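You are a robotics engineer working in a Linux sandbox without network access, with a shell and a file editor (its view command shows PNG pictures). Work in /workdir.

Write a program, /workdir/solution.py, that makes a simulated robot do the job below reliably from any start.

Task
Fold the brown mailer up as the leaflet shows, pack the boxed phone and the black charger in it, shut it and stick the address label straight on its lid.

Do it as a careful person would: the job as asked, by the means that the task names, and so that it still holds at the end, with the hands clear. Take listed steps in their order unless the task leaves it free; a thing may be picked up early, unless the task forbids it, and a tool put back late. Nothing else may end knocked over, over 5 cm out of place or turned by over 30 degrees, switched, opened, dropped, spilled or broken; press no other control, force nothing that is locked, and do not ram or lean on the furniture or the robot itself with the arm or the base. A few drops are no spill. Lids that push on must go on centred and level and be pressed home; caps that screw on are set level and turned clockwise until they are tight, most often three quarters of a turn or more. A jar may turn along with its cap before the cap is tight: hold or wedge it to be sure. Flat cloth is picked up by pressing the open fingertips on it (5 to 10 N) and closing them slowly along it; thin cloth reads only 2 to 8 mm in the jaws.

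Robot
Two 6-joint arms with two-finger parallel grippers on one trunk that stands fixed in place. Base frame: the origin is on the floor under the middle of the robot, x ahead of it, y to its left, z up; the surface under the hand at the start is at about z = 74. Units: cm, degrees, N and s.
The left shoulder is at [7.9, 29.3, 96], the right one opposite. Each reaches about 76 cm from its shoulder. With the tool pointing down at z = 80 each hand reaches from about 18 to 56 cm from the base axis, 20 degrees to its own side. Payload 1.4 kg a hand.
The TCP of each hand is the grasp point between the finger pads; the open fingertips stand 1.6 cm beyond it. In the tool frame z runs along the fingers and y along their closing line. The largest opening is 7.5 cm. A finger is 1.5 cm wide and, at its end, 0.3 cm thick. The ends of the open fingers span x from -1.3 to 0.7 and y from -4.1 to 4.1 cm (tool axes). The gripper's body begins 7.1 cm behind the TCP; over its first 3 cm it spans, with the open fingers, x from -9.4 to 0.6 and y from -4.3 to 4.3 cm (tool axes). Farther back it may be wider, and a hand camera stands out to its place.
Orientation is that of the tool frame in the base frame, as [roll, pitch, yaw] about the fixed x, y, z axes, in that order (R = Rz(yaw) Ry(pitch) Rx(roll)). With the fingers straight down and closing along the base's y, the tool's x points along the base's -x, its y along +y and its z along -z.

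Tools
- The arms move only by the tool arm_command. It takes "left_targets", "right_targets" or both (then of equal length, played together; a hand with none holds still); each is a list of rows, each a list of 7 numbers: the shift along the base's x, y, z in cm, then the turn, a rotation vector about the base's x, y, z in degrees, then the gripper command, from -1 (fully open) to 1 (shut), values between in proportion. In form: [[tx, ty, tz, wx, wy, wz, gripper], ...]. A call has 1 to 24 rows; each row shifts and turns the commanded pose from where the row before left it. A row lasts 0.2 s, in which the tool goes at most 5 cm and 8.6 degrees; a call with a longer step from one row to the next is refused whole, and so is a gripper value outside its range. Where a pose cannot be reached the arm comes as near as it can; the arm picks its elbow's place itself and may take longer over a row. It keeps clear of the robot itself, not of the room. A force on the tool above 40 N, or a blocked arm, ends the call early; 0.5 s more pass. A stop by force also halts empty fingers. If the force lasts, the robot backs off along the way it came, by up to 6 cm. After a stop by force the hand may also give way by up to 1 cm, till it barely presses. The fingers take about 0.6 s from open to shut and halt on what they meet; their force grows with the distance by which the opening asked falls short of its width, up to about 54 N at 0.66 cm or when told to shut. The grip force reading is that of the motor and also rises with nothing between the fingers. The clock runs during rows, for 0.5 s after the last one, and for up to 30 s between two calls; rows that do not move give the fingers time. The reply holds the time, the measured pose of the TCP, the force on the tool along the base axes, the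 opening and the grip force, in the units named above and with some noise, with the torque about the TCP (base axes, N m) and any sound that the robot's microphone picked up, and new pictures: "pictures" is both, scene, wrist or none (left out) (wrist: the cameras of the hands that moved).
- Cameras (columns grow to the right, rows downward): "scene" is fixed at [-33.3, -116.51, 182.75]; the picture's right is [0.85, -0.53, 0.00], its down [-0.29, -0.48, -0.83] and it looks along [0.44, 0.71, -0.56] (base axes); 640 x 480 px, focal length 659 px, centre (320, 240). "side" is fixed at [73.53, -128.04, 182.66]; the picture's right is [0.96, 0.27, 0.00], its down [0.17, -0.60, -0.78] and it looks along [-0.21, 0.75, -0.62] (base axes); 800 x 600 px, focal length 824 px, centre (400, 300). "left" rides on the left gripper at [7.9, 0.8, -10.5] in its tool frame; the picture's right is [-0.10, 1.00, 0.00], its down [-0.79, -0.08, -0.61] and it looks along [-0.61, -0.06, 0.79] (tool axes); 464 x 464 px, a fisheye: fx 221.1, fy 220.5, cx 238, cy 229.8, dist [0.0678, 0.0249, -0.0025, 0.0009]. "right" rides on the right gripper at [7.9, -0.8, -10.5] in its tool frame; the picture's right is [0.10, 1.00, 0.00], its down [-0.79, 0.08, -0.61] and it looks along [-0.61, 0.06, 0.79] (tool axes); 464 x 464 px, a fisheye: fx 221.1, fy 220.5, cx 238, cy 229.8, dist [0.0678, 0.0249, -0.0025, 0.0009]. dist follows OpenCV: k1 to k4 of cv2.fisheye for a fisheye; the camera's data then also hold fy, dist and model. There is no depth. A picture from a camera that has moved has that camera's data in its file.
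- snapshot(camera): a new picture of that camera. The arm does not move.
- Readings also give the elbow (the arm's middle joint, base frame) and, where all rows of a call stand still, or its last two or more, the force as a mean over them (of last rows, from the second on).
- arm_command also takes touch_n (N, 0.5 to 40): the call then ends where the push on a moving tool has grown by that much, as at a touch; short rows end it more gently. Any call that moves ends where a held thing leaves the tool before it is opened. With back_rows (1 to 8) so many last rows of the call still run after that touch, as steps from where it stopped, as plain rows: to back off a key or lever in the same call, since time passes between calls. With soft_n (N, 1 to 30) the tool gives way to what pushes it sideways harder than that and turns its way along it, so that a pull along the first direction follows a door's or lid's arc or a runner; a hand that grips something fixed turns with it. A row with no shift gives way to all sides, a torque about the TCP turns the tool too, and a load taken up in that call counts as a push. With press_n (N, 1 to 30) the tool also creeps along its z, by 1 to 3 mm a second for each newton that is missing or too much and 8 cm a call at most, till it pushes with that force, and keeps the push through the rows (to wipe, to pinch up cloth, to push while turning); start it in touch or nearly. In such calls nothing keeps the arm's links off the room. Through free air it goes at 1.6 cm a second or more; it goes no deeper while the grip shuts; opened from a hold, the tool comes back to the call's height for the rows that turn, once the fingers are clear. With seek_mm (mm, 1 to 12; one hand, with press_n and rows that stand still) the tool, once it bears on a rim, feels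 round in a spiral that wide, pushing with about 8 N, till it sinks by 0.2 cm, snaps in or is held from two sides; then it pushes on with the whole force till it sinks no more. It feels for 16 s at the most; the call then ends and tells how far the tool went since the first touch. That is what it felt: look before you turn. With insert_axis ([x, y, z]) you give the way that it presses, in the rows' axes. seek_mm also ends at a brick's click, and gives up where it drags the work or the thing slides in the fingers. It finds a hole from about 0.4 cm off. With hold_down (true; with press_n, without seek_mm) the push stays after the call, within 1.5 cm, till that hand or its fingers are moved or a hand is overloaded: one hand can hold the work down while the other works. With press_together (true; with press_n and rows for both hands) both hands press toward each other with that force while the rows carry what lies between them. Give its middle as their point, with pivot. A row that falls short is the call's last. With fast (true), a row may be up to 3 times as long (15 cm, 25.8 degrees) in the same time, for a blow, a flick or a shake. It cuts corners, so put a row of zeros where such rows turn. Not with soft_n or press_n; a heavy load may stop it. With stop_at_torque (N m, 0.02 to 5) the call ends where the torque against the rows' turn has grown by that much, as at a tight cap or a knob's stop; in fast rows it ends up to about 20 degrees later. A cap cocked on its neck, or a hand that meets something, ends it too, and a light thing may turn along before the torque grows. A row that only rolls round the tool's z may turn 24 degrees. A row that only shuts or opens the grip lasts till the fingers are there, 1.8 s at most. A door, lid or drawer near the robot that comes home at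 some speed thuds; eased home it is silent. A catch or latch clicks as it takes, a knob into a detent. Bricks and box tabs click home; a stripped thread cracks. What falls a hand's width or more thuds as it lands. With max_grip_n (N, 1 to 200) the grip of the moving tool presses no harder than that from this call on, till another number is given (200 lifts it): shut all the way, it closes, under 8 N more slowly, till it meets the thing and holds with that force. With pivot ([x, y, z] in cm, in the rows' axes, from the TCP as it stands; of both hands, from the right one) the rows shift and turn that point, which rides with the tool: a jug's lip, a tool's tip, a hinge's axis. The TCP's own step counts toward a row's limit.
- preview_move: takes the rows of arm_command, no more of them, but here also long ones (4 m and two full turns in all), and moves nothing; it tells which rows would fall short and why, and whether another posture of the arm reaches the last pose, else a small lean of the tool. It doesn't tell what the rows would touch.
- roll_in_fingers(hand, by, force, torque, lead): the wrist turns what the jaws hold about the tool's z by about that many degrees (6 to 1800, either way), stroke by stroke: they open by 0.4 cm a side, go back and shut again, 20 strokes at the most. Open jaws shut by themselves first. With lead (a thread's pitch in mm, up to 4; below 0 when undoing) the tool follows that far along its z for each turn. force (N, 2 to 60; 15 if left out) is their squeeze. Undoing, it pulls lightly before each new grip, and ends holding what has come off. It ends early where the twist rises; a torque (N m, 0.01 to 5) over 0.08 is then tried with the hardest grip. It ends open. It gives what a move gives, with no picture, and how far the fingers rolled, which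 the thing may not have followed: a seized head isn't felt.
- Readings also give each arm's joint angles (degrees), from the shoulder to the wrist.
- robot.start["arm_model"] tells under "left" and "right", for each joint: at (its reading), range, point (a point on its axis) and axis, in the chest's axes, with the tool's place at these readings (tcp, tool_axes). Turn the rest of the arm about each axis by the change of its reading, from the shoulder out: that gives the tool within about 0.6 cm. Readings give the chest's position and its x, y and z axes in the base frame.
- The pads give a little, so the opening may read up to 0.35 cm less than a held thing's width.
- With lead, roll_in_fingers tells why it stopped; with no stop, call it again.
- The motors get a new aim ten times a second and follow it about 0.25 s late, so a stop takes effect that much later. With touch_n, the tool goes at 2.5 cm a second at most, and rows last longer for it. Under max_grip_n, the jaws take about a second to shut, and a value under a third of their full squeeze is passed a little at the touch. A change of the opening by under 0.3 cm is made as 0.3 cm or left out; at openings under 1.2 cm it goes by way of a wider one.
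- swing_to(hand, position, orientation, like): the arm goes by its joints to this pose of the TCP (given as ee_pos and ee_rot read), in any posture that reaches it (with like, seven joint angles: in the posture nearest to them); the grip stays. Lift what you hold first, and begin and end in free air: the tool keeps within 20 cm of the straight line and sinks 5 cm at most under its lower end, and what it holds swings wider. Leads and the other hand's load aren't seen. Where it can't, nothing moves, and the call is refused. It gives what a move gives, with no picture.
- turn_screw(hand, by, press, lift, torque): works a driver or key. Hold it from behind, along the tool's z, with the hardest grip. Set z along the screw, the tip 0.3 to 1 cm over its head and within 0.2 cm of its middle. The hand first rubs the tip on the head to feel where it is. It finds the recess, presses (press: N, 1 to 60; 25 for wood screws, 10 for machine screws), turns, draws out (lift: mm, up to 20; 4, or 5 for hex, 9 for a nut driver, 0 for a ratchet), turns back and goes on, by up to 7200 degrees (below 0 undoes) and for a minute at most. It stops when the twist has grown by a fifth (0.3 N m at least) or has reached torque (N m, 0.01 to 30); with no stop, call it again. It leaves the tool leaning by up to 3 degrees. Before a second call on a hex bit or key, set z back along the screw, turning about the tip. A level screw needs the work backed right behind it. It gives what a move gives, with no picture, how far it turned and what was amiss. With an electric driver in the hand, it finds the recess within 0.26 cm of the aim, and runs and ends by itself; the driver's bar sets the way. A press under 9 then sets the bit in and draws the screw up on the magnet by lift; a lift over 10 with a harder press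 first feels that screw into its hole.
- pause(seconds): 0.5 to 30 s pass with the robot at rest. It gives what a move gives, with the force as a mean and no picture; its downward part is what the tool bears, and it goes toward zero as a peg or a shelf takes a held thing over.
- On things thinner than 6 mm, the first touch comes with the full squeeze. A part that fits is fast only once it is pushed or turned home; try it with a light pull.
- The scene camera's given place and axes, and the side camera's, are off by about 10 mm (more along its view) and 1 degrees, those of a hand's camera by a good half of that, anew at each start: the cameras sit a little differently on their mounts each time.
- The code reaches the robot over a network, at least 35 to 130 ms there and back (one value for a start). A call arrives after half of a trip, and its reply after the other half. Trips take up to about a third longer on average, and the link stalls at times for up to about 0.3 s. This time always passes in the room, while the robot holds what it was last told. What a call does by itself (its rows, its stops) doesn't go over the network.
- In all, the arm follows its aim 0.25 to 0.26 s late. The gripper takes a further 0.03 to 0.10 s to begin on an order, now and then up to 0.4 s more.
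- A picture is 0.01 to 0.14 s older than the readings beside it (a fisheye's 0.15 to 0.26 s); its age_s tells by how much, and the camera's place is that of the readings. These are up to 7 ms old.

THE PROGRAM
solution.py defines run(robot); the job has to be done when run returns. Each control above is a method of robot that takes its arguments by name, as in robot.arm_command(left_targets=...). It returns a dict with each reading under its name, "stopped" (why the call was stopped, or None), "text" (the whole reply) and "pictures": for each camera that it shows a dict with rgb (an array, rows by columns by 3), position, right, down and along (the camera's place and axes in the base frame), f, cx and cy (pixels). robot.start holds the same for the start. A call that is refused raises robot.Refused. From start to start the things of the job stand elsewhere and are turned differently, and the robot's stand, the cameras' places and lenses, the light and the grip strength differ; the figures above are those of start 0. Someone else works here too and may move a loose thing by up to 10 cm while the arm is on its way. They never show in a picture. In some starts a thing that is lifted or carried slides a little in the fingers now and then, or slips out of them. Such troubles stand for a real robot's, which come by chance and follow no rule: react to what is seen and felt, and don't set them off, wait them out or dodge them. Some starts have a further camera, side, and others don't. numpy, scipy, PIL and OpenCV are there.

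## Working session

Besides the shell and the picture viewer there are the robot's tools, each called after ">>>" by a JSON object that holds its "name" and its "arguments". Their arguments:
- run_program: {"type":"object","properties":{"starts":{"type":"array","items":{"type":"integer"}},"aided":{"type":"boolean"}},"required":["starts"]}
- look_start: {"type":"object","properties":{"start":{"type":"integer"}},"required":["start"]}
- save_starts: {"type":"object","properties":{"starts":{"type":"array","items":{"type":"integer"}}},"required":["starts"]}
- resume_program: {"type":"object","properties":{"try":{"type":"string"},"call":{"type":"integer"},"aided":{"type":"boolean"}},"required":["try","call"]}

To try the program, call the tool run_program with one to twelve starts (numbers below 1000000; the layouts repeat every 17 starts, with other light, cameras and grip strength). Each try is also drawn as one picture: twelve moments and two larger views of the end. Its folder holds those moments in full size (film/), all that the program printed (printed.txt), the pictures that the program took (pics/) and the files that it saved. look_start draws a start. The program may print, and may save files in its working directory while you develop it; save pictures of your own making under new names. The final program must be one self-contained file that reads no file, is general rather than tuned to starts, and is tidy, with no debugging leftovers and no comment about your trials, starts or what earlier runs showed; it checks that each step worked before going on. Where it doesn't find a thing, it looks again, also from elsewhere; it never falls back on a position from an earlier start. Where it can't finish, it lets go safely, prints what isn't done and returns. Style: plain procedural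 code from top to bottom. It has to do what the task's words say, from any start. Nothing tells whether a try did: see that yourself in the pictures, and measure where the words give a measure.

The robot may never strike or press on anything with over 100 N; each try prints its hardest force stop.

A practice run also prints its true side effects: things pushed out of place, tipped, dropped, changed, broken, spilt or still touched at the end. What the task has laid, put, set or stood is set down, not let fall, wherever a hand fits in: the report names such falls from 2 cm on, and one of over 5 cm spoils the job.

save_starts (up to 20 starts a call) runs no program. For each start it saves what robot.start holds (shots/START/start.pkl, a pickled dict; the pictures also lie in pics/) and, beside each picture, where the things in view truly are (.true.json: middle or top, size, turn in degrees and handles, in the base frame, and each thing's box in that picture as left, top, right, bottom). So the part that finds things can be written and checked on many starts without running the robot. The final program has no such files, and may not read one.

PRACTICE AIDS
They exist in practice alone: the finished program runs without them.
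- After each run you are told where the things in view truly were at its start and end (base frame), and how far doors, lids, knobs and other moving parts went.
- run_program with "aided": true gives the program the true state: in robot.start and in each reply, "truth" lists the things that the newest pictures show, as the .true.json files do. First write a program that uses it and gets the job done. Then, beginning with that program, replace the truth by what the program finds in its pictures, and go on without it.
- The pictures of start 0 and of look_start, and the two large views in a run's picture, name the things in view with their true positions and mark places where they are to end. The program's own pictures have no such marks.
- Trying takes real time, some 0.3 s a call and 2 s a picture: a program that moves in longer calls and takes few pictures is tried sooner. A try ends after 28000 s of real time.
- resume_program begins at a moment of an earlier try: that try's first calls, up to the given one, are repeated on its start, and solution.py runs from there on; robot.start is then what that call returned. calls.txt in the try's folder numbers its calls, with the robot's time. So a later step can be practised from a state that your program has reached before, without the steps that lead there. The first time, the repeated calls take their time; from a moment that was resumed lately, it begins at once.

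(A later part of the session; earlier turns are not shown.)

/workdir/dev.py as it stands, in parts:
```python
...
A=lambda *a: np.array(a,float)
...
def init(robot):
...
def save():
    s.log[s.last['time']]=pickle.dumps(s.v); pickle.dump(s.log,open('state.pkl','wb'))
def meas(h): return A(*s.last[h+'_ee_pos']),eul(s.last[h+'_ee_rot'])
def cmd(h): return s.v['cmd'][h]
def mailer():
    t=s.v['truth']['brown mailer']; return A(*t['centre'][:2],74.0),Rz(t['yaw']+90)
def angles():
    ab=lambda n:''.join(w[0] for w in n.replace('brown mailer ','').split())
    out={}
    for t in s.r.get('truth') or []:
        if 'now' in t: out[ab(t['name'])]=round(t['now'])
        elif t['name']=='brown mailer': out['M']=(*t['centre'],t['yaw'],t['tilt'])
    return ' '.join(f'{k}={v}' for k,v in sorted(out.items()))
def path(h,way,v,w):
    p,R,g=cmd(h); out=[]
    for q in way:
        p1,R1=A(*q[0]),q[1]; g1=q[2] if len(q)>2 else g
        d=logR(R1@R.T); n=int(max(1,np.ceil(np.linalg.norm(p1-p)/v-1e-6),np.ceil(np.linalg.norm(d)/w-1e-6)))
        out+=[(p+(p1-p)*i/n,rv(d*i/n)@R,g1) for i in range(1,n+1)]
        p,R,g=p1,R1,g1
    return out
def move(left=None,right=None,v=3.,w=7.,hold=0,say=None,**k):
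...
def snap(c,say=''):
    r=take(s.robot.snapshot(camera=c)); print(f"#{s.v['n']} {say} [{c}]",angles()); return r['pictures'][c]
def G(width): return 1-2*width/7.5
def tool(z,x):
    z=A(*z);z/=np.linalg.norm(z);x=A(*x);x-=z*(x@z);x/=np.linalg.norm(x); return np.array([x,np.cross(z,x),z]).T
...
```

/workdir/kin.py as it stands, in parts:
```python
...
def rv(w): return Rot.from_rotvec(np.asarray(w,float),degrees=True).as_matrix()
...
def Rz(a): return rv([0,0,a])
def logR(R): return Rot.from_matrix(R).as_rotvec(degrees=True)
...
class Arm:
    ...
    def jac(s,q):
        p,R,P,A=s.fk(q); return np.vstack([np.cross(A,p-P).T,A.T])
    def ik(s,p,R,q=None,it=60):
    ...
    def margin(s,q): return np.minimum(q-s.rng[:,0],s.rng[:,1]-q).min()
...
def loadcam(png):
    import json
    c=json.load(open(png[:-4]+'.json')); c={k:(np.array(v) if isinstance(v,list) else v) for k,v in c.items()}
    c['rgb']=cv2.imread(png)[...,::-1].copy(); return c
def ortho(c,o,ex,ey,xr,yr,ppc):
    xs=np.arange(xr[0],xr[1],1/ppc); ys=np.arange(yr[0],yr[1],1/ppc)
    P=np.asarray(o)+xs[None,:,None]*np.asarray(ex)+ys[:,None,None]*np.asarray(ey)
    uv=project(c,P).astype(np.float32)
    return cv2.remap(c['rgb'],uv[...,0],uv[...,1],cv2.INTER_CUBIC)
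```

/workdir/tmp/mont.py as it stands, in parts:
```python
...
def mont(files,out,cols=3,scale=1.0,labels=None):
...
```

View /workdir/start0/pics/000_side.png

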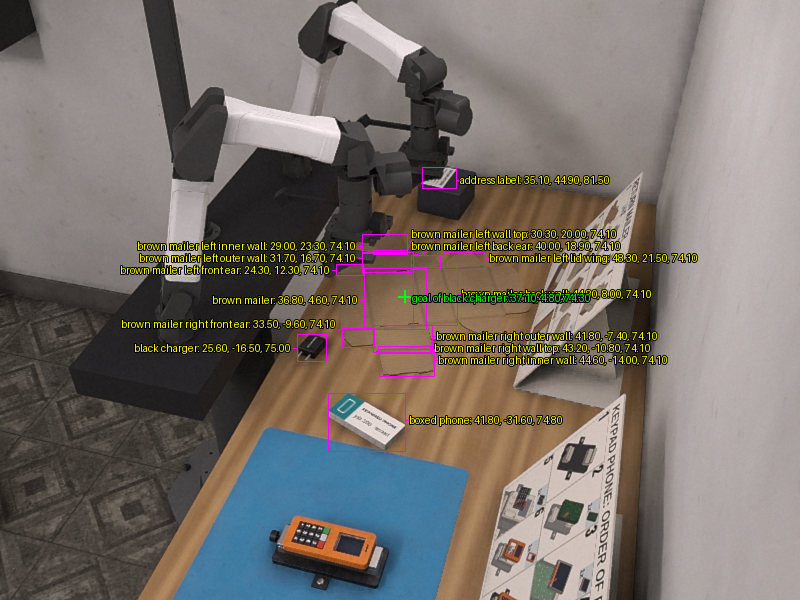

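```bash
cd /workdir
cat > tmp/t3.py <<'E'
import sys,json,glob; sys.path[:0]=['.','tmp']
from kin import *; from mont import mont
half=[(-11.9,0),(-11.9,9.53),(-11.7,12),(-10.1,14.6),(-5.75,14.6),(-5.6,16.3),(-5,23.8),(5,23.8),(5.6,16.3),(5.75,14.6),(10.1,14.6),(11.7,12),(12,8.7),(13.5,12.5),(16.5,14.2),(20.3,14.2),(22,8.6),(26.5,8.3),(28.3,6.3),(28.3,0)]
out=np.array(half+[(u,-v) for u,v in half[::-1]])
ims=[];k=3.2
px=lambda P:np.round(np.stack([(55-P[:,1])*k,(85-P[:,0])*k],1)).astype(np.int32)
def rect(c,s,yaw): return (np.array([[1,1],[1,-1],[-1,-1],[-1,1]])*np.array(s[:2])/2)@Rz(yaw)[:2,:2].T+c[:2]
for s in range(17):
    T={}
    for f in glob.glob(f'shots/{s}/pics/*.true.json'):
        d=json.load(open(f))
        for t in (d if isinstance(d,list) else d['things']): T[t['name']]=t
    I=[]
    for cn in ('scene','side'):
        try: I.append(ortho(loadcam(f'shots/{s}/pics/000_{cn}.png'),[0,0,74],[0,-1,0],[-1,0,0],(-55,62),(-85,0),k).astype(int))
        except Exception as e: pass
    a,b=I[0],I[-1]; sat=lambda i:(i.max(2)-i.min(2))
    im=np.where((sat(a)>sat(b)-8)[...,None]&(a.sum(2)>0)[...,None],a,b).astype(np.uint8)[...,::-1].copy()
    m=T['brown mailer']
    cv2.polylines(im,[px(out@Rz(m['yaw']+90)[:2,:2].T+m['centre'][:2])],1,(0,255,255),1)
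    cv2.polylines(im,[px(out+[36,0])],1,(0,255,0),1)
    row=f"{s:2d} M {m['centre'][0]:5.1f} {m['centre'][1]:5.1f} {m['yaw']+90:4.0f}"
    for n,c in (('boxed phone',(255,0,255)),('black charger',(0,0,255)),('address label',(255,255,0))):
        if n in T: t=T[n]; cv2.polylines(im,[px(rect(np.array(t['centre']),t['size'],t['yaw']))],1,c,1); row+=f" | {n[-5:]} {t['centre'][0]:5.1f} {t['centre'][1]:5.1f} {t['yaw']:5.0f}"
    print(row,len(I)); ims.append(im)
mont(ims,'tmp/a.png',5,1,list(range(17)))
E
python3 tmp/t3.py
```

```text
 0 M  36.8   4.6   23 | phone  41.8 -31.6   -22 | arger  25.6 -16.5  -101 | label  35.1  44.9   -98 2
 1 M  42.8  -1.6  -23 | phone  70.6 -26.2   -13 | arger  51.1 -29.2  -120 | label  57.8  30.5   -52 2
 2 M  29.8   4.7   -3 | phone  43.1 -32.0    93 | arger  24.7 -30.6    38 | label  39.6  27.2   -55 2
 3 M  29.4   2.7  -12 | phone  33.7 -42.2   -68 | arger  33.6 -27.9    81 | label  50.4  32.7   -66 2
 4 M  25.9   9.7  -20 | phone  54.1 -16.9   173 | arger  34.3 -19.4   178 | label  46.2  37.6   -73 2
 5 M  27.6   0.3   28 | phone  51.7 -22.3   -48 | arger  30.5 -30.1  -158 | label  37.4  39.1   -80 2
 6 M  24.9  -1.6    8 | phone  51.1 -33.2   -70 | arger  33.5 -37.3  -143 | label  44.1  31.4   -76 2
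 7 M  28.9   8.1   19 | phone  52.8 -14.0    10 | arger  28.2 -22.0    24 | label  35.3  43.9   -55 2
 8 M  47.0  -0.7  -24 | phone  48.9 -31.3   134 | arger  36.2 -33.8    -5 | label  57.0  34.0  -124 2
 9 M  25.6   4.2    5 | phone  53.4 -25.4   119 | arger  33.8 -31.7    63 | label  48.0  37.7  -119 2
10 M  28.7 -14.6    5 | phone  58.6 -31.7  -114 | arger  46.9 -36.6    20 | label  31.9  34.0   -59 2
11 M  45.9   8.8  -17 | phone  67.7 -13.9  -147 | arger  52.8 -20.3   -20 | label  57.2  43.9   -72 2
12 M  25.9   6.7  -15 | phone  37.2 -20.5   160 | arger  22.2 -23.7    88 | label  40.1  47.1   -98 2
13 M  29.6  -7.1    5 | phone  49.1 -35.3  -171 | arger  31.2 -38.1    99 | label  50.2  29.7   -76 2
14 M  43.2  16.4   24 | phone  59.5  -8.5  -133 | arger  43.8 -17.0    -5 | label  36.5  49.3   -97 2
15 M  33.0   4.4    8 | phone  38.9 -33.0   105 | arger  48.0 -11.4    57 | label  44.2  27.0   -80 2
16 M  44.3   3.3  -32 | phone  48.5 -34.2   123 | arger  35.8 -31.0    94 | label  36.1  35.8   -96 2
```

View /workdir/tmp/a.png

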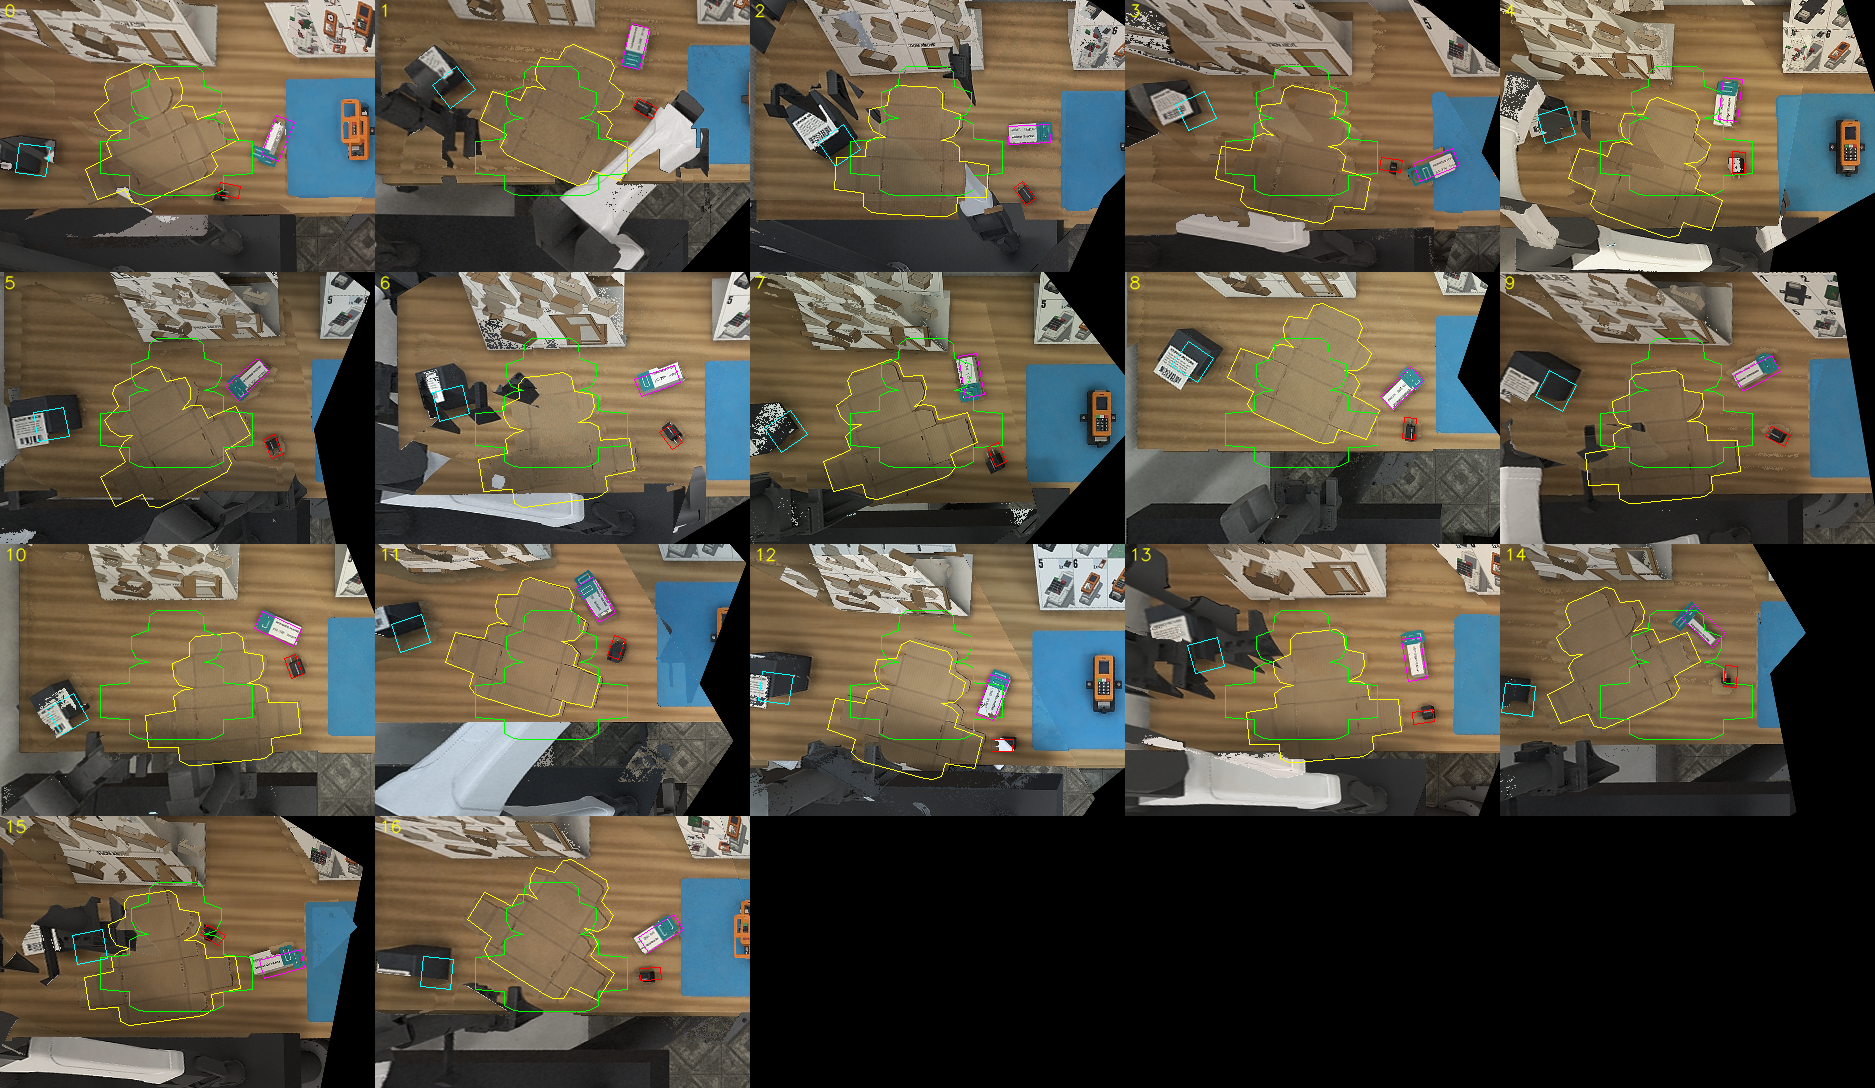

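```bash
cd /workdir; cat > lib.py <<'E'
from dev import *
SG={'left':1,'right':-1}
UP=A(0,0,1)
def frame(): return s.v['M']
def setM(M=None): s.v['M']=M or mailer(); save()
def look(say='',cam='side'):
    snap(cam,say); setM()
def T(h,P,z,x=(-1,0,0),w=0,f=None,m=None):
    """fingertip point P (mailer frame, left-hand form), tool direction z, camera side x, opening w, finger toward f"""
    o,Q=frame(); m=A(1,SG[h] if m is None else m,1)
    R=tool(Q@(A(*z)*m),Q@(A(*x)*m)); y=0
    if f is not None: y=np.sign(R[:,1]@(Q@(A(*f)*m)))*w/2
    return o+Q@(A(*P)*m)-R@A(0,y,1.6),R,G(w)
def Z(fwd=0,inw=0):
    return np.tan(np.radians(fwd)),-np.tan(np.radians(inw)),-1
def go(h,x,**k): return move(**{h:x},**k)
def up(h,d=6,**k):
    p,R,g=cmd(h); return go(h,(p+UP*d,R,g),v=4,**k)
def hover(t,d): return (t[0]+UP*d,)+tuple(t[1:])
def tip(h,f=None,m=None):
    p,R=meas(h); o,Q=frame(); m=A(1,SG[h] if m is None else m,1); y=0
    if f is not None: y=np.sign(R[:,1]@(Q@(A(*f)*m)))*s.last[h+'_gripper_width']/2
    return (Q.T@(p+R@A(0,y,1.6)-o))*m
def qof(h): return np.array(s.last[h+'_joint angles'])[[0,1,3,4,5,6]]
def klog(h):
    q=qof(h); qc,e=s.arm[h].ik(*cmd(h)[:2],q); J=s.arm[h].jac(q).copy(); J[:3]/=100
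    W=np.r_[s.last[h+'_contact_force'],s.last[h+'_torque']]
    print('   dq',(q-qc).round(2),'tau',(J.T@W).round(2),'q',q.round(0))
def reach(h,t):
    q,e=s.arm[h].ik(t[0],t[1],qof(h)); return round(e,2),round(s.arm[h].margin(q))
E
cat > solution.py <<'E'
import sys; sys.path.insert(0,'/workdir')
from lib import *
def drag(goal):
    for it in range(2):
        look('drag')
        o,Q=frame()
        a={h:T(h,(-1,13,0.3),Z(12,0)) for h in H}
        move(**{h:hover(a[h],3) for h in H},v=5,w=8,hold=1)
        move(**{h:hover(a[h],-1.0) for h in H},v=1,hold=2,say='press')
        for h in H: klog(h)
        way={h:[] for h in H}; y0=logR(Q)[2]
        for k in np.linspace(0,1,6)[1:]:
            setM((o+(goal-o)*k,Rz(y0*(1-k))))
            for h in H: way[h].append(hover(T(h,(-1,13,0.3),Z(12,0)),-1))
        move(**way,v=1.5,hold=2,say='dragged')
        for h in H: klog(h)
        move(**{h:hover(cmd(h),5) for h in H})
        break
    look('after')
def run(robot):
    init(robot)
    drag(A(36,4,74))
    # one-handed lift of the left back ear
    h='left'; O=(0,1,0); I=(0,-1,0)
    go('right',hover(T('right',(0,22,12),Z(12,0)),0))
    t=T(h,(7.6,15.8,0),Z(10,10),w=6.5,f=O); print(reach(h,t))
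    go(h,hover(t,3),v=5,w=8,hold=2); go(h,hover(t,-.5),v=1,hold=2,say='down'); klog(h)
    go(h,hover(T(h,(7.6,13.6,0),Z(10,10),w=6.5,f=O),-.5),v=1,hold=1,say='push'); print(tip(h,O)); snap('side','pushed')
    p=tip(h,I); print(p)
    way=[T(h,(7.6,p[1],-1.0),Z(10,a),w=w,f=I) for a,w in ((5,6.3),(0,6),(-5,5.7),(-10,5.5),(-17,5.5),(-24,5.5),(-31,5.5),(-38,5.5))]
    go(h,way,v=5,w=8,hold=1,say='rolled',pictures='both'); klog(h); print(angles())
    go(h,T(h,(7.6,p[1]+.5,3),Z(10,-38),w=7.5,f=I)); snap('side','let go')
E
```

```text
(no output)
```

>>> {"name": "run_program", "arguments": {"starts": [0], "aided": true}}

```text
start 0: the program ran to its end; ended at 17 s after 14 calls; force stops 0; side effects: none; picture: runs/013_start0/film.png
truly, at the start (base frame, cm): brown mailer middle [36.8, 4.6, 74.1], turned -67.0 degrees; boxed phone middle [41.8, -31.6, 74.8], turned -22.0 degrees; brown mailer inside top [37.1, 4.8, 74.3], turned -67.0 degrees; black charger middle [25.6, -16.5, 75.0], turned -101.0 degrees; address label middle [35.1, 44.9, 81.5], turned -98.0 degrees; brown mailer left outer wall middle [31.7, 16.7, 74.1], turned to -0.0 degrees (shut 90.0, open 0.0); brown mailer right front ear middle [33.5, -9.6, 74.1], turned to -0.0 degrees (shut 90.0, open 0.0); brown mailer left back ear middle [40.0, 18.9, 74.1], turned to 0.0 degrees (shut 90.0, open 0.0); brown mailer left wall top middle [30.3, 20.0, 74.1], turned to 0.0 degrees (shut 90.0, open 0.0); brown mailer left inner wall middle [29.0, 23.3, 74.1], turned to 0.0 degrees (shut 90.0, open 0.0); brown mailer left front ear middle [24.3, 12.3, 74.1], turned to -0.0 degrees (shut 90.0, open 0.0); brown mailer back wall middle [44.8, 8.0, 74.1], turned to -0.0 degrees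 (shut 90.0, open 0.0); brown mailer right outer wall middle [41.8, -7.4, 74.1], turned to -0.0 degrees (shut 90.0, open 0.0); brown mailer right wall top middle [43.2, -10.8, 74.1], turned to 0.0 degrees (shut 90.0, open 0.0); brown mailer left lid wing middle [48.3, 21.5, 74.1], turned to 0.0 degrees (shut 90.0, open 0.0); brown mailer right inner wall middle [44.6, -14.0, 74.1], turned to 0.0 degrees (shut 90.0, open 0.0)
truly, at the end (base frame, cm): brown mailer middle [36.7, 4.6, 74.1], turned -74.0 degrees; boxed phone middle [41.8, -31.6, 74.8], turned -22.0 degrees; brown mailer inside top [37.1, 4.7, 74.3], turned -74.0 degrees; black charger middle [25.6, -16.5, 75.0], turned -101.0 degrees; address label middle [35.1, 44.9, 81.5], turned -98.0 degrees; brown mailer left back ear middle [41.6, 18.4, 74.2], turned to 0.1 degrees (shut 90.0, open 0.0); brown mailer left outer wall middle [33.1, 17.2, 74.2], turned to 0.0 degrees (shut 90.0, open 0.0); brown mailer left wall top middle [32.1, 20.6, 74.2], turned to 0.3 degrees (shut 90.0, open 0.0); brown mailer left lid wing middle [50.1, 20.0, 74.2], turned to 0.1 degrees (shut 90.0, open 0.0); brown mailer left inner wall middle [31.1, 24.0, 74.2], turned to -0.0 degrees (shut 90.0, open 0.0); brown mailer back wall middle [45.1, 7.0, 74.1], turned to 0.0 degrees (shut 90.0, open 0.0); brown mailer right inner wall middle [42.3, -14.8, 74.2], turned to -0.0 degrees (shut 90.0, open 0.0); brown mailer right wall top middle [41.3, -11.4, 74.2], turned to 0.3 degrees (shut 90.0, open 0.0); brown mailer right outer wall middle [40.4, -8.0, 74.2], turned to 0.0 degrees (shut 90.0, open 0.0); brown mailer lid middle [53.2, 9.3, 74.2], turned to 0.0 degrees (shut 90.0, open 0.0); brown mailer left front ear middle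 [25.3, 13.6, 74.2], turned to 0.1 degrees (shut 90.0, open 0.0)
truly, parts that move: brown mailer left outer wall turns from 90 (shut) to 0 (open) degrees: -0 at the start, -0 to -0 on the way, 0 at the end; brown mailer right front ear turns from 90 (shut) to 0 (open) degrees: -0 at the start, -0 to -0 on the way, 0 at the end; brown mailer left back ear turns from 90 (shut) to 0 (open) degrees: 0 at the start, 0 to 0.1 on the way, 0.1 at the end; brown mailer left wall top turns from 90 (shut) to 0 (open) degrees: 0 at the start, 0 to 0.3 on the way, 0.3 at the end; brown mailer left inner wall turns from 90 (shut) to 0 (open) degrees: 0 at the start, 0 to 0 on the way, -0 at the end; brown mailer left front ear turns from 90 (shut) to 0 (open) degrees: -0 at the start, -0 to 0.1 on the way, 0.1 at the end; brown mailer back wall turns from 90 (shut) to 0 (open) degrees: -0 at the start, -0 to -0 on the way, 0 at the end; brown mailer right outer wall turns from 90 (shut) to 0 (open) degrees: -0 at the start, -0 to -0 on the way, 0 at the end
#1 drag [side] M=(36.8, 4.6, 74.1, -67.0, 0) bw=0 lbe=0 lfe=0 liw=0 llw=0 low=0 lwt=0 rfe=0 riw=0 row=0 rwt=0
#3 press l lag [-0.02 -0.23  0.97] [-1. -0. -0.] F [-1.  1.  8.] w 0.0 
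#3 press r lag [0.32 0.19 1.11] [ 1. -0. -1.] F [-0. -1.  4.] w 0.0 
   dq [ 0.07 -2.01 -0.15  1.82 -0.44 -0.02] tau [-0.14 -1.74 -0.55  0.35 -0.05 -0.06] q [ 28.  23. 133.  16.  99.  51.]
   dq [-0.05 -1.4  -0.53  1.17 -0.14  0.46] tau [-0.24 -1.61 -0.71  0.14  0.04  0.  ] q [32. 43. 97. 28. 92. 10.]
#4 dragged l lag [-2.66 -0.58  0.93] [-2.  6. -1.] F [-6. -0. 10.] w 0.0 
#4 dragged r lag [2.88 0.89 1.1 ] [ 2. -6. -1.] F [4. 1. 4.] w 0.0 
   dq [ 0.83 -2.05  0.71  5.74 -3.8   0.89] tau [ 0.84 -1.6   0.83  1.46 -0.71  0.06] q [ 25.  28. 126.  20.  91.  24.]
   dq [-0.83 -0.89 -1.36 -3.62  1.28 -0.33] tau [-0.64 -2.17 -2.46 -1.11  0.32  0.01] q [ 35.  35. 113.  17.  98.  34.]
#6 after [side] M=(36.7, 4.6, 74.2, -74.0, 0) bw=0 fw=0 lbe=0 lfe=0 liw=0 low=0 lwt=0 rfe=0 riw=0 row=0 rwt=0
(np.float64(0.0), 58)
#9 down l lag [0.2  0.02 0.51] [ 0. -1. -0.] F [0. 1. 2.] w 6.5 
   dq [ 0.17 -0.82 -0.19  0.45  0.54 -0.16] tau [-0.28 -0.73 -0.33  0.08  0.17 -0.04] q [ 13.  33. 117.  17.  87.  30.]
#10 push l lag [-0.36  1.6   0.35] [3. 0. 0.] F [-3.  4.  4.] w 6.53 
[ 7.7  15.37  0.02]
#11 pushed [side] M=(36.7, 4.6, 74.2, -74.0, 0) bw=0 l=0 lbe=0 lfe=0 liw=0 llw=0 low=0 lwt=0 riw=0 row=0 rwt=0
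[7.73 8.88 0.8 ]
#12 rolled l lag [0.02 0.51 1.76] [ 1.  0. -1.] F [-2.  2.  6.] w 5.38 
   dq [-0.1  -1.57 -0.27  2.7   1.28 -0.57] tau [-0.47 -1.41  0.24  1.23  0.29 -0.26] q [ 30.  65.  62.  78. 123.  50.]
M=(36.7, 4.6, 74.2, -74.0, 0) bw=0 l=0 lbe=0 lfe=0 liw=0 llw=0 low=0 lwt=0 riw=0 row=0 rwt=0
#14 let go [side] M=(36.7, 4.6, 74.1, -74.0, 0) bw=0 l=0 lbe=0 lfe=0 liw=0 llw=0 low=0 lwt=0 riw=0 row=0 rwt=0
```

```bash
cd /workdir; cat > lib.py <<'E'
from dev import *
SG={'left':1,'right':-1}; OT={'left':'right','right':'left'}
UP=A(0,0,1); K=A(70,70,80,13,11,11)
def frame(): return s.v['M']
def setM(M=None): s.v['M']=M or mailer(); save()
def look(say='',cam='side'):
    snap(cam,say); setM()
def qof(h): return np.array(s.last[h+'_joint angles'])[[0,1,3,4,5,6]]
def T(h,P,z,x=(-1,0,0),w=0,f=None,F=None,m=None):
    """fingertip point P (mailer frame, left-hand form), tool direction z, camera side x, opening w, finger toward f, force F"""
    o,Q=frame(); Q=Q*A(1,SG[h] if m is None else m,1)
    R=tool(Q@A(*z),Q@A(*x)); y=0
    if f is not None: y=np.sign(R[:,1]@(Q@A(*f)))*w/2
    r=R@A(0,y,1.6); p=o+Q@A(*P)-r
    q,e=s.arm[h].ik(p,R,qof(h))
    if e>.2: print('!! unreachable',h,A(*P),round(e,1),q.round(0))
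    if F is not None:
        F=Q@A(*F); J=s.arm[h].jac(q); d=J@((J.T@np.r_[F,np.cross(r,F)])/100/K)
        p=p+d[:3]; R=rv(np.degrees(d[3:]))@R
    return p,R,G(w)
def Z(fwd=0,inw=0):
    return np.tan(np.radians(fwd)),-np.tan(np.radians(inw)),-1
def go(h,x,**k): return move(**{h:x},**k)
def up(h,d=6,**k):
    p,R=meas(h); return go(h,(p+UP*d,R,cmd(h)[2]),v=4,**k)
def hover(t,d): return (t[0]+UP*d,)+tuple(t[1:])
def tip(h,f=None,m=None):
    p,R=meas(h); o,Q=frame(); Q=Q*A(1,SG[h] if m is None else m,1); y=0
    if f is not None: y=np.sign(R[:,1]@(Q@A(*f)))*s.last[h+'_gripper_width']/2
    return Q.T@(p+R@A(0,y,1.6)-o)
def cs(a): return np.cos(np.radians(a)),np.sin(np.radians(a))
def drag(goal):
    look('drag'); o,Q=frame(); y0=logR(Q)[2]; P=(-1,13,0.3); z=Z(12,0)
    move(**{h:hover(T(h,P,z),3) for h in H},v=5,w=8,hold=1)
    move(**{h:T(h,P,z,F=(0,0,-6)) for h in H},v=1,hold=1)
    way={h:[] for h in H}
    for k in np.linspace(0,1,5)[1:]:
        setM((o+(goal-o)*k,Rz(y0*(1-k))))
        for h in H: way[h].append(T(h,P,z,F=(0,0,-6)))
    move(**way,v=2,hold=1)
    for it in range(3):
        e={h:(T(h,P,z)[0]-meas(h)[0])*A(1,1,0) for h in H}; print(e)
        if max(np.linalg.norm(x) for x in e.values())<.4: break
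        move(**{h:(cmd(h)[0]+e[h],)+tuple(cmd(h)[1:]) for h in H},v=1,hold=1)
    move(**{h:[T(h,P,z,F=(0,0,-6)),hover(T(h,P,z),4)] for h in H},v=2)
    look('after')
def hold(h,P,z,N=12,x=(-1,0,0),m=None):
    go(h,hover(T(h,P,z,x,m=m),2.5),v=5,w=8,hold=1); go(h,[T(h,P,z,x,m=m),T(h,P,z,x,F=(0,0,-N),m=m)],v=1,hold=1,say='hold')
E
cat > solution.py <<'E'
import sys; sys.path.insert(0,'/workdir')
from lib import *
O=(0,1,0); I=(0,-1,0)
def ear(h,F,amax):
    hold(OT[h],(8,6,.3),Z(15,10))
    E=lambda r,z,a,F=None,w=5:T(h,(7.8,9.53+r,z),Z(12,a),w=w,f=O,F=F)
    go(h,hover(E(6.3,0,15),3),v=5,w=8,hold=1); go(h,E(6.3,0,15,(0,0,-4)),v=1,hold=1,say='down')
    go(h,E(5.07,0,15,(0,-F,-3)),v=1,hold=1,say='push'); print(tip(h,O))
    way=[]
    for a in np.linspace(0,amax,5)[1:]:
        c,n=cs(a); way.append(E(5.07*c,5.07*n+.7,15-a*.4,(0,-F*c,-F*n*.7)))
    go(h,way,v=5,w=8.5,say='lift'); print(tip(h,O)); snap('side','lifted')
    go(h,[E(7,5,25),E(6.3,1,25)],v=3); snap('side','rest')
    way=[E(6.3,0,25,(0,0,-3)),E(4,0,25,(0,-3,-2)),E(3.3,1.2,25,(0,-2,0))]
    for a in range(40,161,20):
        c,n=cs(a); way.append(E(3.6*c,3.6*n+.3,25-a*.06,(0,-1.5*n,1.5*c)))
    way.append(E(-3.6,.6,15,(0,0,-8)))
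    go(h,way,v=1.5,hold=1,say='over'); print(tip(h,O)); snap('side','flat')
    go(h,[E(-1,6,15),E(2,9,15)]); up(OT[h],8); look('done')
def run(robot):
    init(robot)
    drag(A(36,4,74))
    ear('left',8,45)
    ear('right',8,60)
E
```

```text
(no output)
```

>>> {"name": "run_program", "arguments": {"starts": [0], "aided": true}}

```text
start 0: the program ran to its end; ended at 51 s after 36 calls; force stops 0; side effects: none; picture: runs/014_start0/film.png
truly, at the start (base frame, cm): brown mailer middle [36.8, 4.6, 74.1], turned -67.0 degrees; boxed phone middle [41.8, -31.6, 74.8], turned -22.0 degrees; brown mailer inside top [37.1, 4.8, 74.3], turned -67.0 degrees; black charger middle [25.6, -16.5, 75.0], turned -101.0 degrees; address label middle [35.1, 44.9, 81.5], turned -98.0 degrees; brown mailer left outer wall middle [31.7, 16.7, 74.1], turned to -0.0 degrees (shut 90.0, open 0.0); brown mailer right front ear middle [33.5, -9.6, 74.1], turned to -0.0 degrees (shut 90.0, open 0.0); brown mailer left back ear middle [40.0, 18.9, 74.1], turned to 0.0 degrees (shut 90.0, open 0.0); brown mailer left wall top middle [30.3, 20.0, 74.1], turned to 0.0 degrees (shut 90.0, open 0.0); brown mailer left inner wall middle [29.0, 23.3, 74.1], turned to 0.0 degrees (shut 90.0, open 0.0); brown mailer left front ear middle [24.3, 12.3, 74.1], turned to -0.0 degrees (shut 90.0, open 0.0); brown mailer back wall middle [44.8, 8.0, 74.1], turned to -0.0 degrees (shut 90.0, open 0.0); brown mailer right outer wall middle [41.8, -7.4, 74.1], turned to -0.0 degrees (shut 90.0, open 0.0); brown mailer right wall top middle [43.2, -10.8, 74.1], turned to 0.0 degrees (shut 90.0, open 0.0); brown mailer left lid wing middle [48.3, 21.5, 74.1], turned to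 0.0 degrees (shut 90.0, open 0.0); brown mailer right inner wall middle [44.6, -14.0, 74.1], turned to 0.0 degrees (shut 90.0, open 0.0)
truly, at the end (base frame, cm): brown mailer middle [36.8, 4.1, 74.2], turned -83.0 degrees; boxed phone middle [41.8, -31.6, 74.8], turned -22.0 degrees; brown mailer inside top [37.2, 4.1, 74.3], turned -83.0 degrees; black charger middle [25.6, -16.5, 75.0], turned -101.0 degrees; address label middle [35.1, 44.9, 81.5], turned -98.0 degrees; brown mailer left back ear middle [44.2, 14.4, 76.5], turned to 91.3 degrees (shut 90.0, open 0.0); brown mailer right back ear middle [46.3, -4.3, 76.5], turned to 91.9 degrees (shut 90.0, open 0.0); brown mailer back wall middle [45.4, 5.0, 74.2], turned to 0.0 degrees (shut 90.0, open 0.0); brown mailer right outer wall middle [38.3, -9.0, 74.2], turned to 0.0 degrees (shut 90.0, open 0.0); brown mailer left outer wall middle [35.3, 17.1, 74.2], turned to 0.0 degrees (shut 90.0, open 0.0); brown mailer left lid wing middle [52.6, 17.0, 74.2], turned to 0.1 degrees (shut 90.0, open 0.0); brown mailer right lid wing middle [55.1, -5.0, 74.2], turned to 0.1 degrees (shut 90.0, open 0.0); brown mailer lid middle [53.8, 6.0, 74.2], turned to -0.0 degrees (shut 90.0, open 0.0); brown mailer right wall top middle [38.7, -12.5, 74.2], turned to 0.4 degrees (shut 90.0, open 0.0); brown mailer left wall top middle [34.9, 20.6, 74.2], turned to 0.4 degrees (shut 90.0, open 0.0); brown mailer right inner wall middle [39.1, -16.0, 74.2], turned to -0.0 degrees (shut 90.0, open 0.0)
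truly, parts that move: brown mailer left outer wall turns from 90 (shut) to 0 (open) degrees: -0 at the start, -0 to 0.2 on the way, 0 at the end; brown mailer right front ear turns from 90 (shut) to 0 (open) degrees: -0 at the start, -0 to -0 on the way, 0 at the end; brown mailer left back ear turns from 90 (shut) to 0 (open) degrees: 0 at the start, 0 to 172 on the way, 91.3 at the end; brown mailer left wall top turns from 90 (shut) to 0 (open) degrees: 0 at the start, 0 to 0.4 on the way, 0.4 at the end; brown mailer left inner wall turns from 90 (shut) to 0 (open) degrees: 0 at the start, 0 to 0 on the way, -0 at the end; brown mailer left front ear turns from 90 (shut) to 0 (open) degrees: -0 at the start, -0 to 0.1 on the way, 0.1 at the end; brown mailer back wall turns from 90 (shut) to 0 (open) degrees: -0 at the start, -0 to -0 on the way, 0 at the end; brown mailer right outer wall turns from 90 (shut) to 0 (open) degrees: -0 at the start, -0 to 0.1 on the way, 0 at the end
#1 drag [side] M=(36.8, 4.6, 74.1, -67.0, 0) bw=0 lbe=0 lfe=0 liw=0 llw=0 low=0 lwt=0 rfe=0 riw=0 row=0 rwt=0
{'left': array([3.55, 0.09, 0.  ]), 'right': array([-2.23, -0.33, -0.  ])}
{'left': array([ 0.78, -0.35,  0.  ]), 'right': array([ 0.07, -0.16, -0.  ])}
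{'left': array([ 0.14, -0.28,  0.  ]), 'right': array([ 0.14, -0.13, -0.  ])}
#8 after [side] M=(37.2, 4.1, 74.2, -84.0, 0) fw=0 lbe=0 lfe=0 liw=0 low=0 lwt=0 rbe=0 rfe=0 riw=0 row=0 rwt=0
#10 hold r lag [2.84 2.38 4.88] [ 6. -6. -0.] F [-1. -0. 14.] w 0.0 
#12 down l lag [ 0.37 -0.26  1.01] [-0. -1. -0.] F [-2. -0.  5.] w 5.04 
#13 push l lag [-0.58  3.13 -0.38] [6. 2. 2.] F [-4.  9.  4.] w 5.1 
[ 7.19 14.1   0.05]
#14 lift l lag [-0.63  1.99  0.58] [4. 1. 0.] F [-5.  6.  3.] w 5.07 
[ 7.21 12.05  4.24]
#15 lifted [side] M=(37.2, 4.0, 74.2, -84.0, 0) bw=0 l=0 lbe=56 liw=0 llw=0 low=0 lwt=0 rbe=0 rlw=0 row=0 rwt=0
#17 rest [side] M=(37.2, 4.0, 74.2, -84.0, 0) bw=0 l=0 lbe=25 liw=0 llw=0 low=0 lwt=0 rbe=0 rlw=0 row=0 rwt=0
#18 over l lag [ 1.57 -0.93  2.66] [-3. -3. -0.] F [-2.  1.  9.] w 5.02 
[7.46 6.19 0.64]
#19 flat [side] M=(37.2, 4.0, 74.2, -84.0, 0) bw=0 l=0 lbe=172 llw=0 low=0 lwt=0 rbe=0 riw=0 rlw=0 row=0 rwt=0
#22 done [side] M=(37.1, 4.0, 74.2, -84.0, 0) bw=0 l=0 lbe=91 liw=0 llw=0 low=0 lwt=0 rbe=0 rlw=0 row=0 rwt=0
#24 hold l lag [ 3.06 -1.86  3.7 ] [-4. -6. -0.] F [-2.  1. 16.] w 0.0 
#26 down r lag [0.56 0.14 1.37] [ 1. -1. -0.] F [ 0. -2.  6.] w 4.97 
#27 push r lag [ 0.33 -3.4  -0.09] [-5.  0. -2.] F [-2. -8.  4.] w 5.02 
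[ 7.05 13.77  0.09]
#28 lift r lag [ 0.12 -2.09  1.04] [-4.  0. -0.] F [ 1. -3.  3.] w 5.02 
[ 7.06 11.65  4.58]
#29 lifted [side] M=(37.1, 4.0, 74.2, -84.0, 0) bw=0 l=0 lbe=91 llw=0 low=0 lwt=0 rbe=56 riw=0 rlw=0 row=0 rwt=0
#31 rest [side] M=(37.1, 4.0, 74.2, -84.0, 0) bw=0 l=0 lbe=91 llw=0 low=0 lwt=0 rbe=26 riw=0 rlw=0 row=0 rwt=0
#32 over r lag [1.35 1.24 3.38] [ 4. -3.  0.] F [-3. -2. 10.] w 4.97 
[7.33 6.14 0.64]
#33 flat [side] M=(37.1, 4.0, 74.2, -84.0, 0) bw=0 l=0 lbe=91 liw=0 llw=0 low=0 lwt=0 rbe=172 rlw=0 row=0 rwt=0
#36 done [side] M=(36.8, 4.1, 74.2, -83.0, 0) bw=0 l=0 lbe=91 llw=0 low=0 lwt=0 rbe=92 riw=0 rlw=0 row=0 rwt=0
```

```bash
cd /workdir; echo 014 > resume_from
cp solution.py tmp/s014.py
cat > solution.py <<'E'
import sys; sys.path.insert(0,'/workdir')
from lib import *
O=(0,1,0); I=(0,-1,0); FR=(-1,0,0); BK=(1,0,0)
def front(h,F=7):
    hold(OT[h],(9,0,.3),Z(0,25),x=O)
    E=lambda r,z,a,F=None,w=5:T(h,(-5.42-r,3,z),Z(a,15),x=O,w=w,f=FR,F=F)
    go(h,hover(E(7.7,0,15),4),v=5,w=8,hold=1); go(h,E(7.7,0,15,(0,0,-4)),v=1,hold=1,say='down')
    go(h,E(6.5,0,15,(F,0,-3)),v=1,hold=1,say='push')
    way=[]
    for a in np.linspace(0,45,5)[1:]:
        c,n=cs(a); way.append(E(6.5*c,6.5*n+.7,15-a*.4,(F*c,0,-F*n*.7)))
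    go(h,way,v=5,w=8.5,say='lift'); print(tip(h,FR)); snap('side','lifted')
    way=[E(2.8,3.6,15,(2,0,0),3.5)]
    for a in range(70,161,15):
        c,n=cs(a); way.append(E(4.6*c,4.6*n+.3,25,(2.5*n,0,2.5*c),3.5))
    way.append(E(-4.6,.8,25,(0,0,-9),3.5))
    go(h,way,v=1.5,hold=1,say='over'); print(tip(h,FR)); snap('side','flat')
    go(h,[E(-2,7,25,w=3.5),E(2,10,15,w=3.5)]); up(OT[h],8); look('done')
def fear(h):
    hold(OT[h],(2,4,.3),Z(10,15))
    E=lambda du,dv,F=None,w=7.5,f=BK,z=2.2:T(h,(-5.42+du,9.53+dv,z),Z(0,35),x=O,w=w,f=f,F=F)
    go(h,hover(E(-3,4.2),7),v=5,w=8); go(h,E(-3,4.2),hold=1,say='behind'); snap('side')
    way=[]
    for a in range(0,91,22):
        c,n=cs(a); way.append(E(3.2*n-.3,3.2*c+1,(1.5*c,-1.5*n,0)))
    go(h,way,v=1.5,hold=1,say='90'); snap('side')
    go(h,[E(2.9,-.7,(0,-2,0)),E(2.2,-2.2,(-1,-2,0))],v=1.5,hold=1,say='130'); snap('side')
    go(h,[E(.15,-2.4,(0,-1,0),w,None) if w<4.5 else E(2.2,-2.3,(-1,-1,0),w) for w in (6,5,4,3,2,1,.5)],hold=3,say='pinch',max_grip_n=15); snap('side')
    go(h,[E(.15,-2.4,w=4,f=None)]*2+[E(1,1,w=7.5,f=None,z=9)],say='off'); up(OT[h],8); look('done')
def run(robot):
    init(robot)
    front('right')
    fear('left')
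E
```

```text
(no output)
```

>>> {"name": "resume_program", "arguments": {"try": "014_start0", "call": 36, "aided": true}}

```text
start 0: the program ran to its end; ended at 92 s after 26 calls; force stops 0; side effects: none; picture: runs/015_start0/film.png
truly, at the start (base frame, cm): brown mailer middle [36.8, 4.6, 74.1], turned -67.0 degrees; boxed phone middle [41.8, -31.6, 74.8], turned -22.0 degrees; brown mailer inside top [37.1, 4.8, 74.3], turned -67.0 degrees; black charger middle [25.6, -16.5, 75.0], turned -101.0 degrees; address label middle [35.1, 44.9, 81.5], turned -98.0 degrees; brown mailer left outer wall middle [31.7, 16.7, 74.1], turned to -0.0 degrees (shut 90.0, open 0.0); brown mailer right front ear middle [33.5, -9.6, 74.1], turned to -0.0 degrees (shut 90.0, open 0.0); brown mailer left back ear middle [40.0, 18.9, 74.1], turned to 0.0 degrees (shut 90.0, open 0.0); brown mailer left wall top middle [30.3, 20.0, 74.1], turned to 0.0 degrees (shut 90.0, open 0.0); brown mailer left inner wall middle [29.0, 23.3, 74.1], turned to 0.0 degrees (shut 90.0, open 0.0); brown mailer left front ear middle [24.3, 12.3, 74.1], turned to -0.0 degrees (shut 90.0, open 0.0); brown mailer back wall middle [44.8, 8.0, 74.1], turned to -0.0 degrees (shut 90.0, open 0.0); brown mailer right outer wall middle [41.8, -7.4, 74.1], turned to -0.0 degrees (shut 90.0, open 0.0); brown mailer right wall top middle [43.2, -10.8, 74.1], turned to 0.0 degrees (shut 90.0, open 0.0); brown mailer left lid wing middle [48.3, 21.5, 74.1], turned to 0.0 degrees (shut 90.0, open 0.0); brown mailer right inner wall middle [44.6, -14.0, 74.1], turned to 0.0 degrees (shut 90.0, open 0.0)
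truly, at the end (base frame, cm): brown mailer middle [37.6, 3.7, 74.2], turned -80.0 degrees; boxed phone middle [41.8, -31.6, 74.8], turned -22.0 degrees; brown mailer inside top [38.0, 3.8, 74.3], turned -80.0 degrees; black charger middle [25.6, -16.5, 75.0], turned -101.0 degrees; address label middle [35.1, 44.9, 81.5], turned -98.0 degrees; brown mailer lid middle [54.5, 6.6, 74.2], turned to 0.0 degrees (shut 90.0, open 0.0); brown mailer right back ear middle [47.6, -4.2, 76.5], turned to 91.8 degrees (shut 90.0, open 0.0); brown mailer right lid wing middle [56.4, -4.3, 74.2], turned to 0.2 degrees (shut 90.0, open 0.0); brown mailer back wall middle [46.2, 5.2, 74.2], turned to -0.0 degrees (shut 90.0, open 0.0); brown mailer tuck flap middle [62.5, 8.0, 74.2], turned to 0.0 degrees (shut 90.0, open 0.0); brown mailer left back ear middle [44.4, 14.4, 76.5], turned to 91.2 degrees (shut 90.0, open 0.0); brown mailer left lid wing middle [52.7, 17.5, 74.2], turned to 0.2 degrees (shut 90.0, open 0.0); leaflet middle [76.4, 5.0, 87.3], turned -93.0 degrees; brown mailer right outer wall middle [39.9, -9.2, 74.2], turned to 0.2 degrees (shut 90.0, open 0.0); brown mailer right wall top middle [40.5, -12.8, 74.2], turned to 0.3 degrees (shut 90.0, open 0.0); brown mailer front wall middle [29.1, 2.2, 74.2], turned to 0.5 degrees (shut 90.0, open 0.0)
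truly, parts that move: brown mailer left outer wall turns from 90 (shut) to 0 (open) degrees: -0 at the start, -0 to 0.4 on the way, 0.3 at the end; brown mailer right front ear turns from 90 (shut) to 0 (open) degrees: -0 at the start, -0 to -0 on the way, 0 at the end; brown mailer left back ear turns from 90 (shut) to 0 (open) degrees: 0 at the start, 0 to 172 on the way, 91.2 at the end; brown mailer left wall top turns from 90 (shut) to 0 (open) degrees: 0 at the start, 0 to 0.4 on the way, 0.4 at the end; brown mailer left inner wall turns from 90 (shut) to 0 (open) degrees: 0 at the start, 0 to 0 on the way, -0 at the end; brown mailer left front ear turns from 90 (shut) to 0 (open) degrees: -0 at the start, -0 to 0.1 on the way, 0.1 at the end; brown mailer back wall turns from 90 (shut) to 0 (open) degrees: -0 at the start, -0 to 12.3 on the way, -0 at the end; brown mailer right outer wall turns from 90 (shut) to 0 (open) degrees: -0 at the start, -0 to 0.3 on the way, 0.2 at the end
resumed 50.9 50.8
#38 hold l lag [ 3.21 -2.    4.49] [-5. -6. -0.] F [-1.  0. 14.] w 0.0 
#40 down r lag [0.28 0.45 1.36] [ 1. -1. -0.] F [-0. -2.  9.] w 4.99 
#41 push r lag [-2.58 -1.12 -0.46] [-2.  6.  1.] F [-6. -4.  7.] w 5.02 
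#42 lift r lag [-3.22 -1.19 -0.52] [-3.  7.  0.] F [-7. -4. -0.] w 5.02 
[-10.54   3.76   4.67]
#43 lifted [side] M=(37.2, 4.0, 75.3, -83.0, 13) bw=12 fw=5 l=0 lbe=91 llw=0 low=0 rbe=92 rfe=0 rlw=0 row=0 rwt=0
#44 over r lag [1.38 1.4  3.37] [ 2. -4. -0.] F [-6. -4. 17.] w 3.51 
[-2.16  3.81  0.63]
#45 flat [side] M=(37.8, 3.6, 74.1, -80.0, 0) bw=0 fw=0 l=0 lbe=91 llw=0 low=0 rbe=92 rfe=0 rlw=0 row=0 rwt=0
#48 done [side] M=(37.6, 3.7, 74.2, -80.0, 0) bw=0 fw=0 l=0 lbe=91 lfe=0 llw=0 low=0 rbe=92 rfe=0 rlw=0 row=0
#50 hold r lag [-1.25  2.88 10.23] [  1. -15.  36.] F [-1. -2. -1.] w 0.0 
#52 behind l lag [25.42 -9.31  6.26] [11. -3.  1.] F [5. 1. 1.] w 7.44 
#53  [side] M=(37.6, 3.7, 74.2, -80.0, 0) bw=0 fw=0 l=0 lbe=91 llw=0 rbe=92 rfe=0 rlw=0 row=0 rwt=0 tf=0
#54 90 l lag [23.52 -9.83  5.59] [11. -1. -2.] F [ 2. -0.  0.] w 7.46 
#55  [side] M=(37.6, 3.7, 74.2, -80.0, 0) bw=0 fw=0 l=0 lbe=91 llw=0 rbe=92 rfe=0 rlw=0 row=0 rwt=0 tf=0
#56 130 l lag [23.5  -9.88  5.68] [10. -1. -2.] F [-2.  2.  0.] w 7.46 
#57  [side] M=(37.6, 3.7, 74.2, -80.0, 0) bw=0 fw=0 l=0 lbe=91 rbe=92 rfe=0 riw=0 rlw=0 row=0 rwt=0 tf=0
#58 pinch l lag [ 23.17 -10.12   5.18] [10.  0. -2.] F [1. 0. 0.] w 0.47 
#59  [side] M=(37.6, 3.7, 74.2, -80.0, 0) bw=0 fw=0 l=0 lbe=91 rbe=92 rfe=0 riw=0 rlw=0 row=0 rwt=0 tf=0
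#60 off l lag [ 22.88 -11.16   1.66] [11.  1. -2.] F [ 1. -1. -0.] w 7.49 
#62 done [side] M=(37.6, 3.7, 74.2, -80.0, 0) bw=0 fw=0 l=0 lbe=91 llw=0 rbe=92 rlw=0 row=0 rwt=0 tf=0
```

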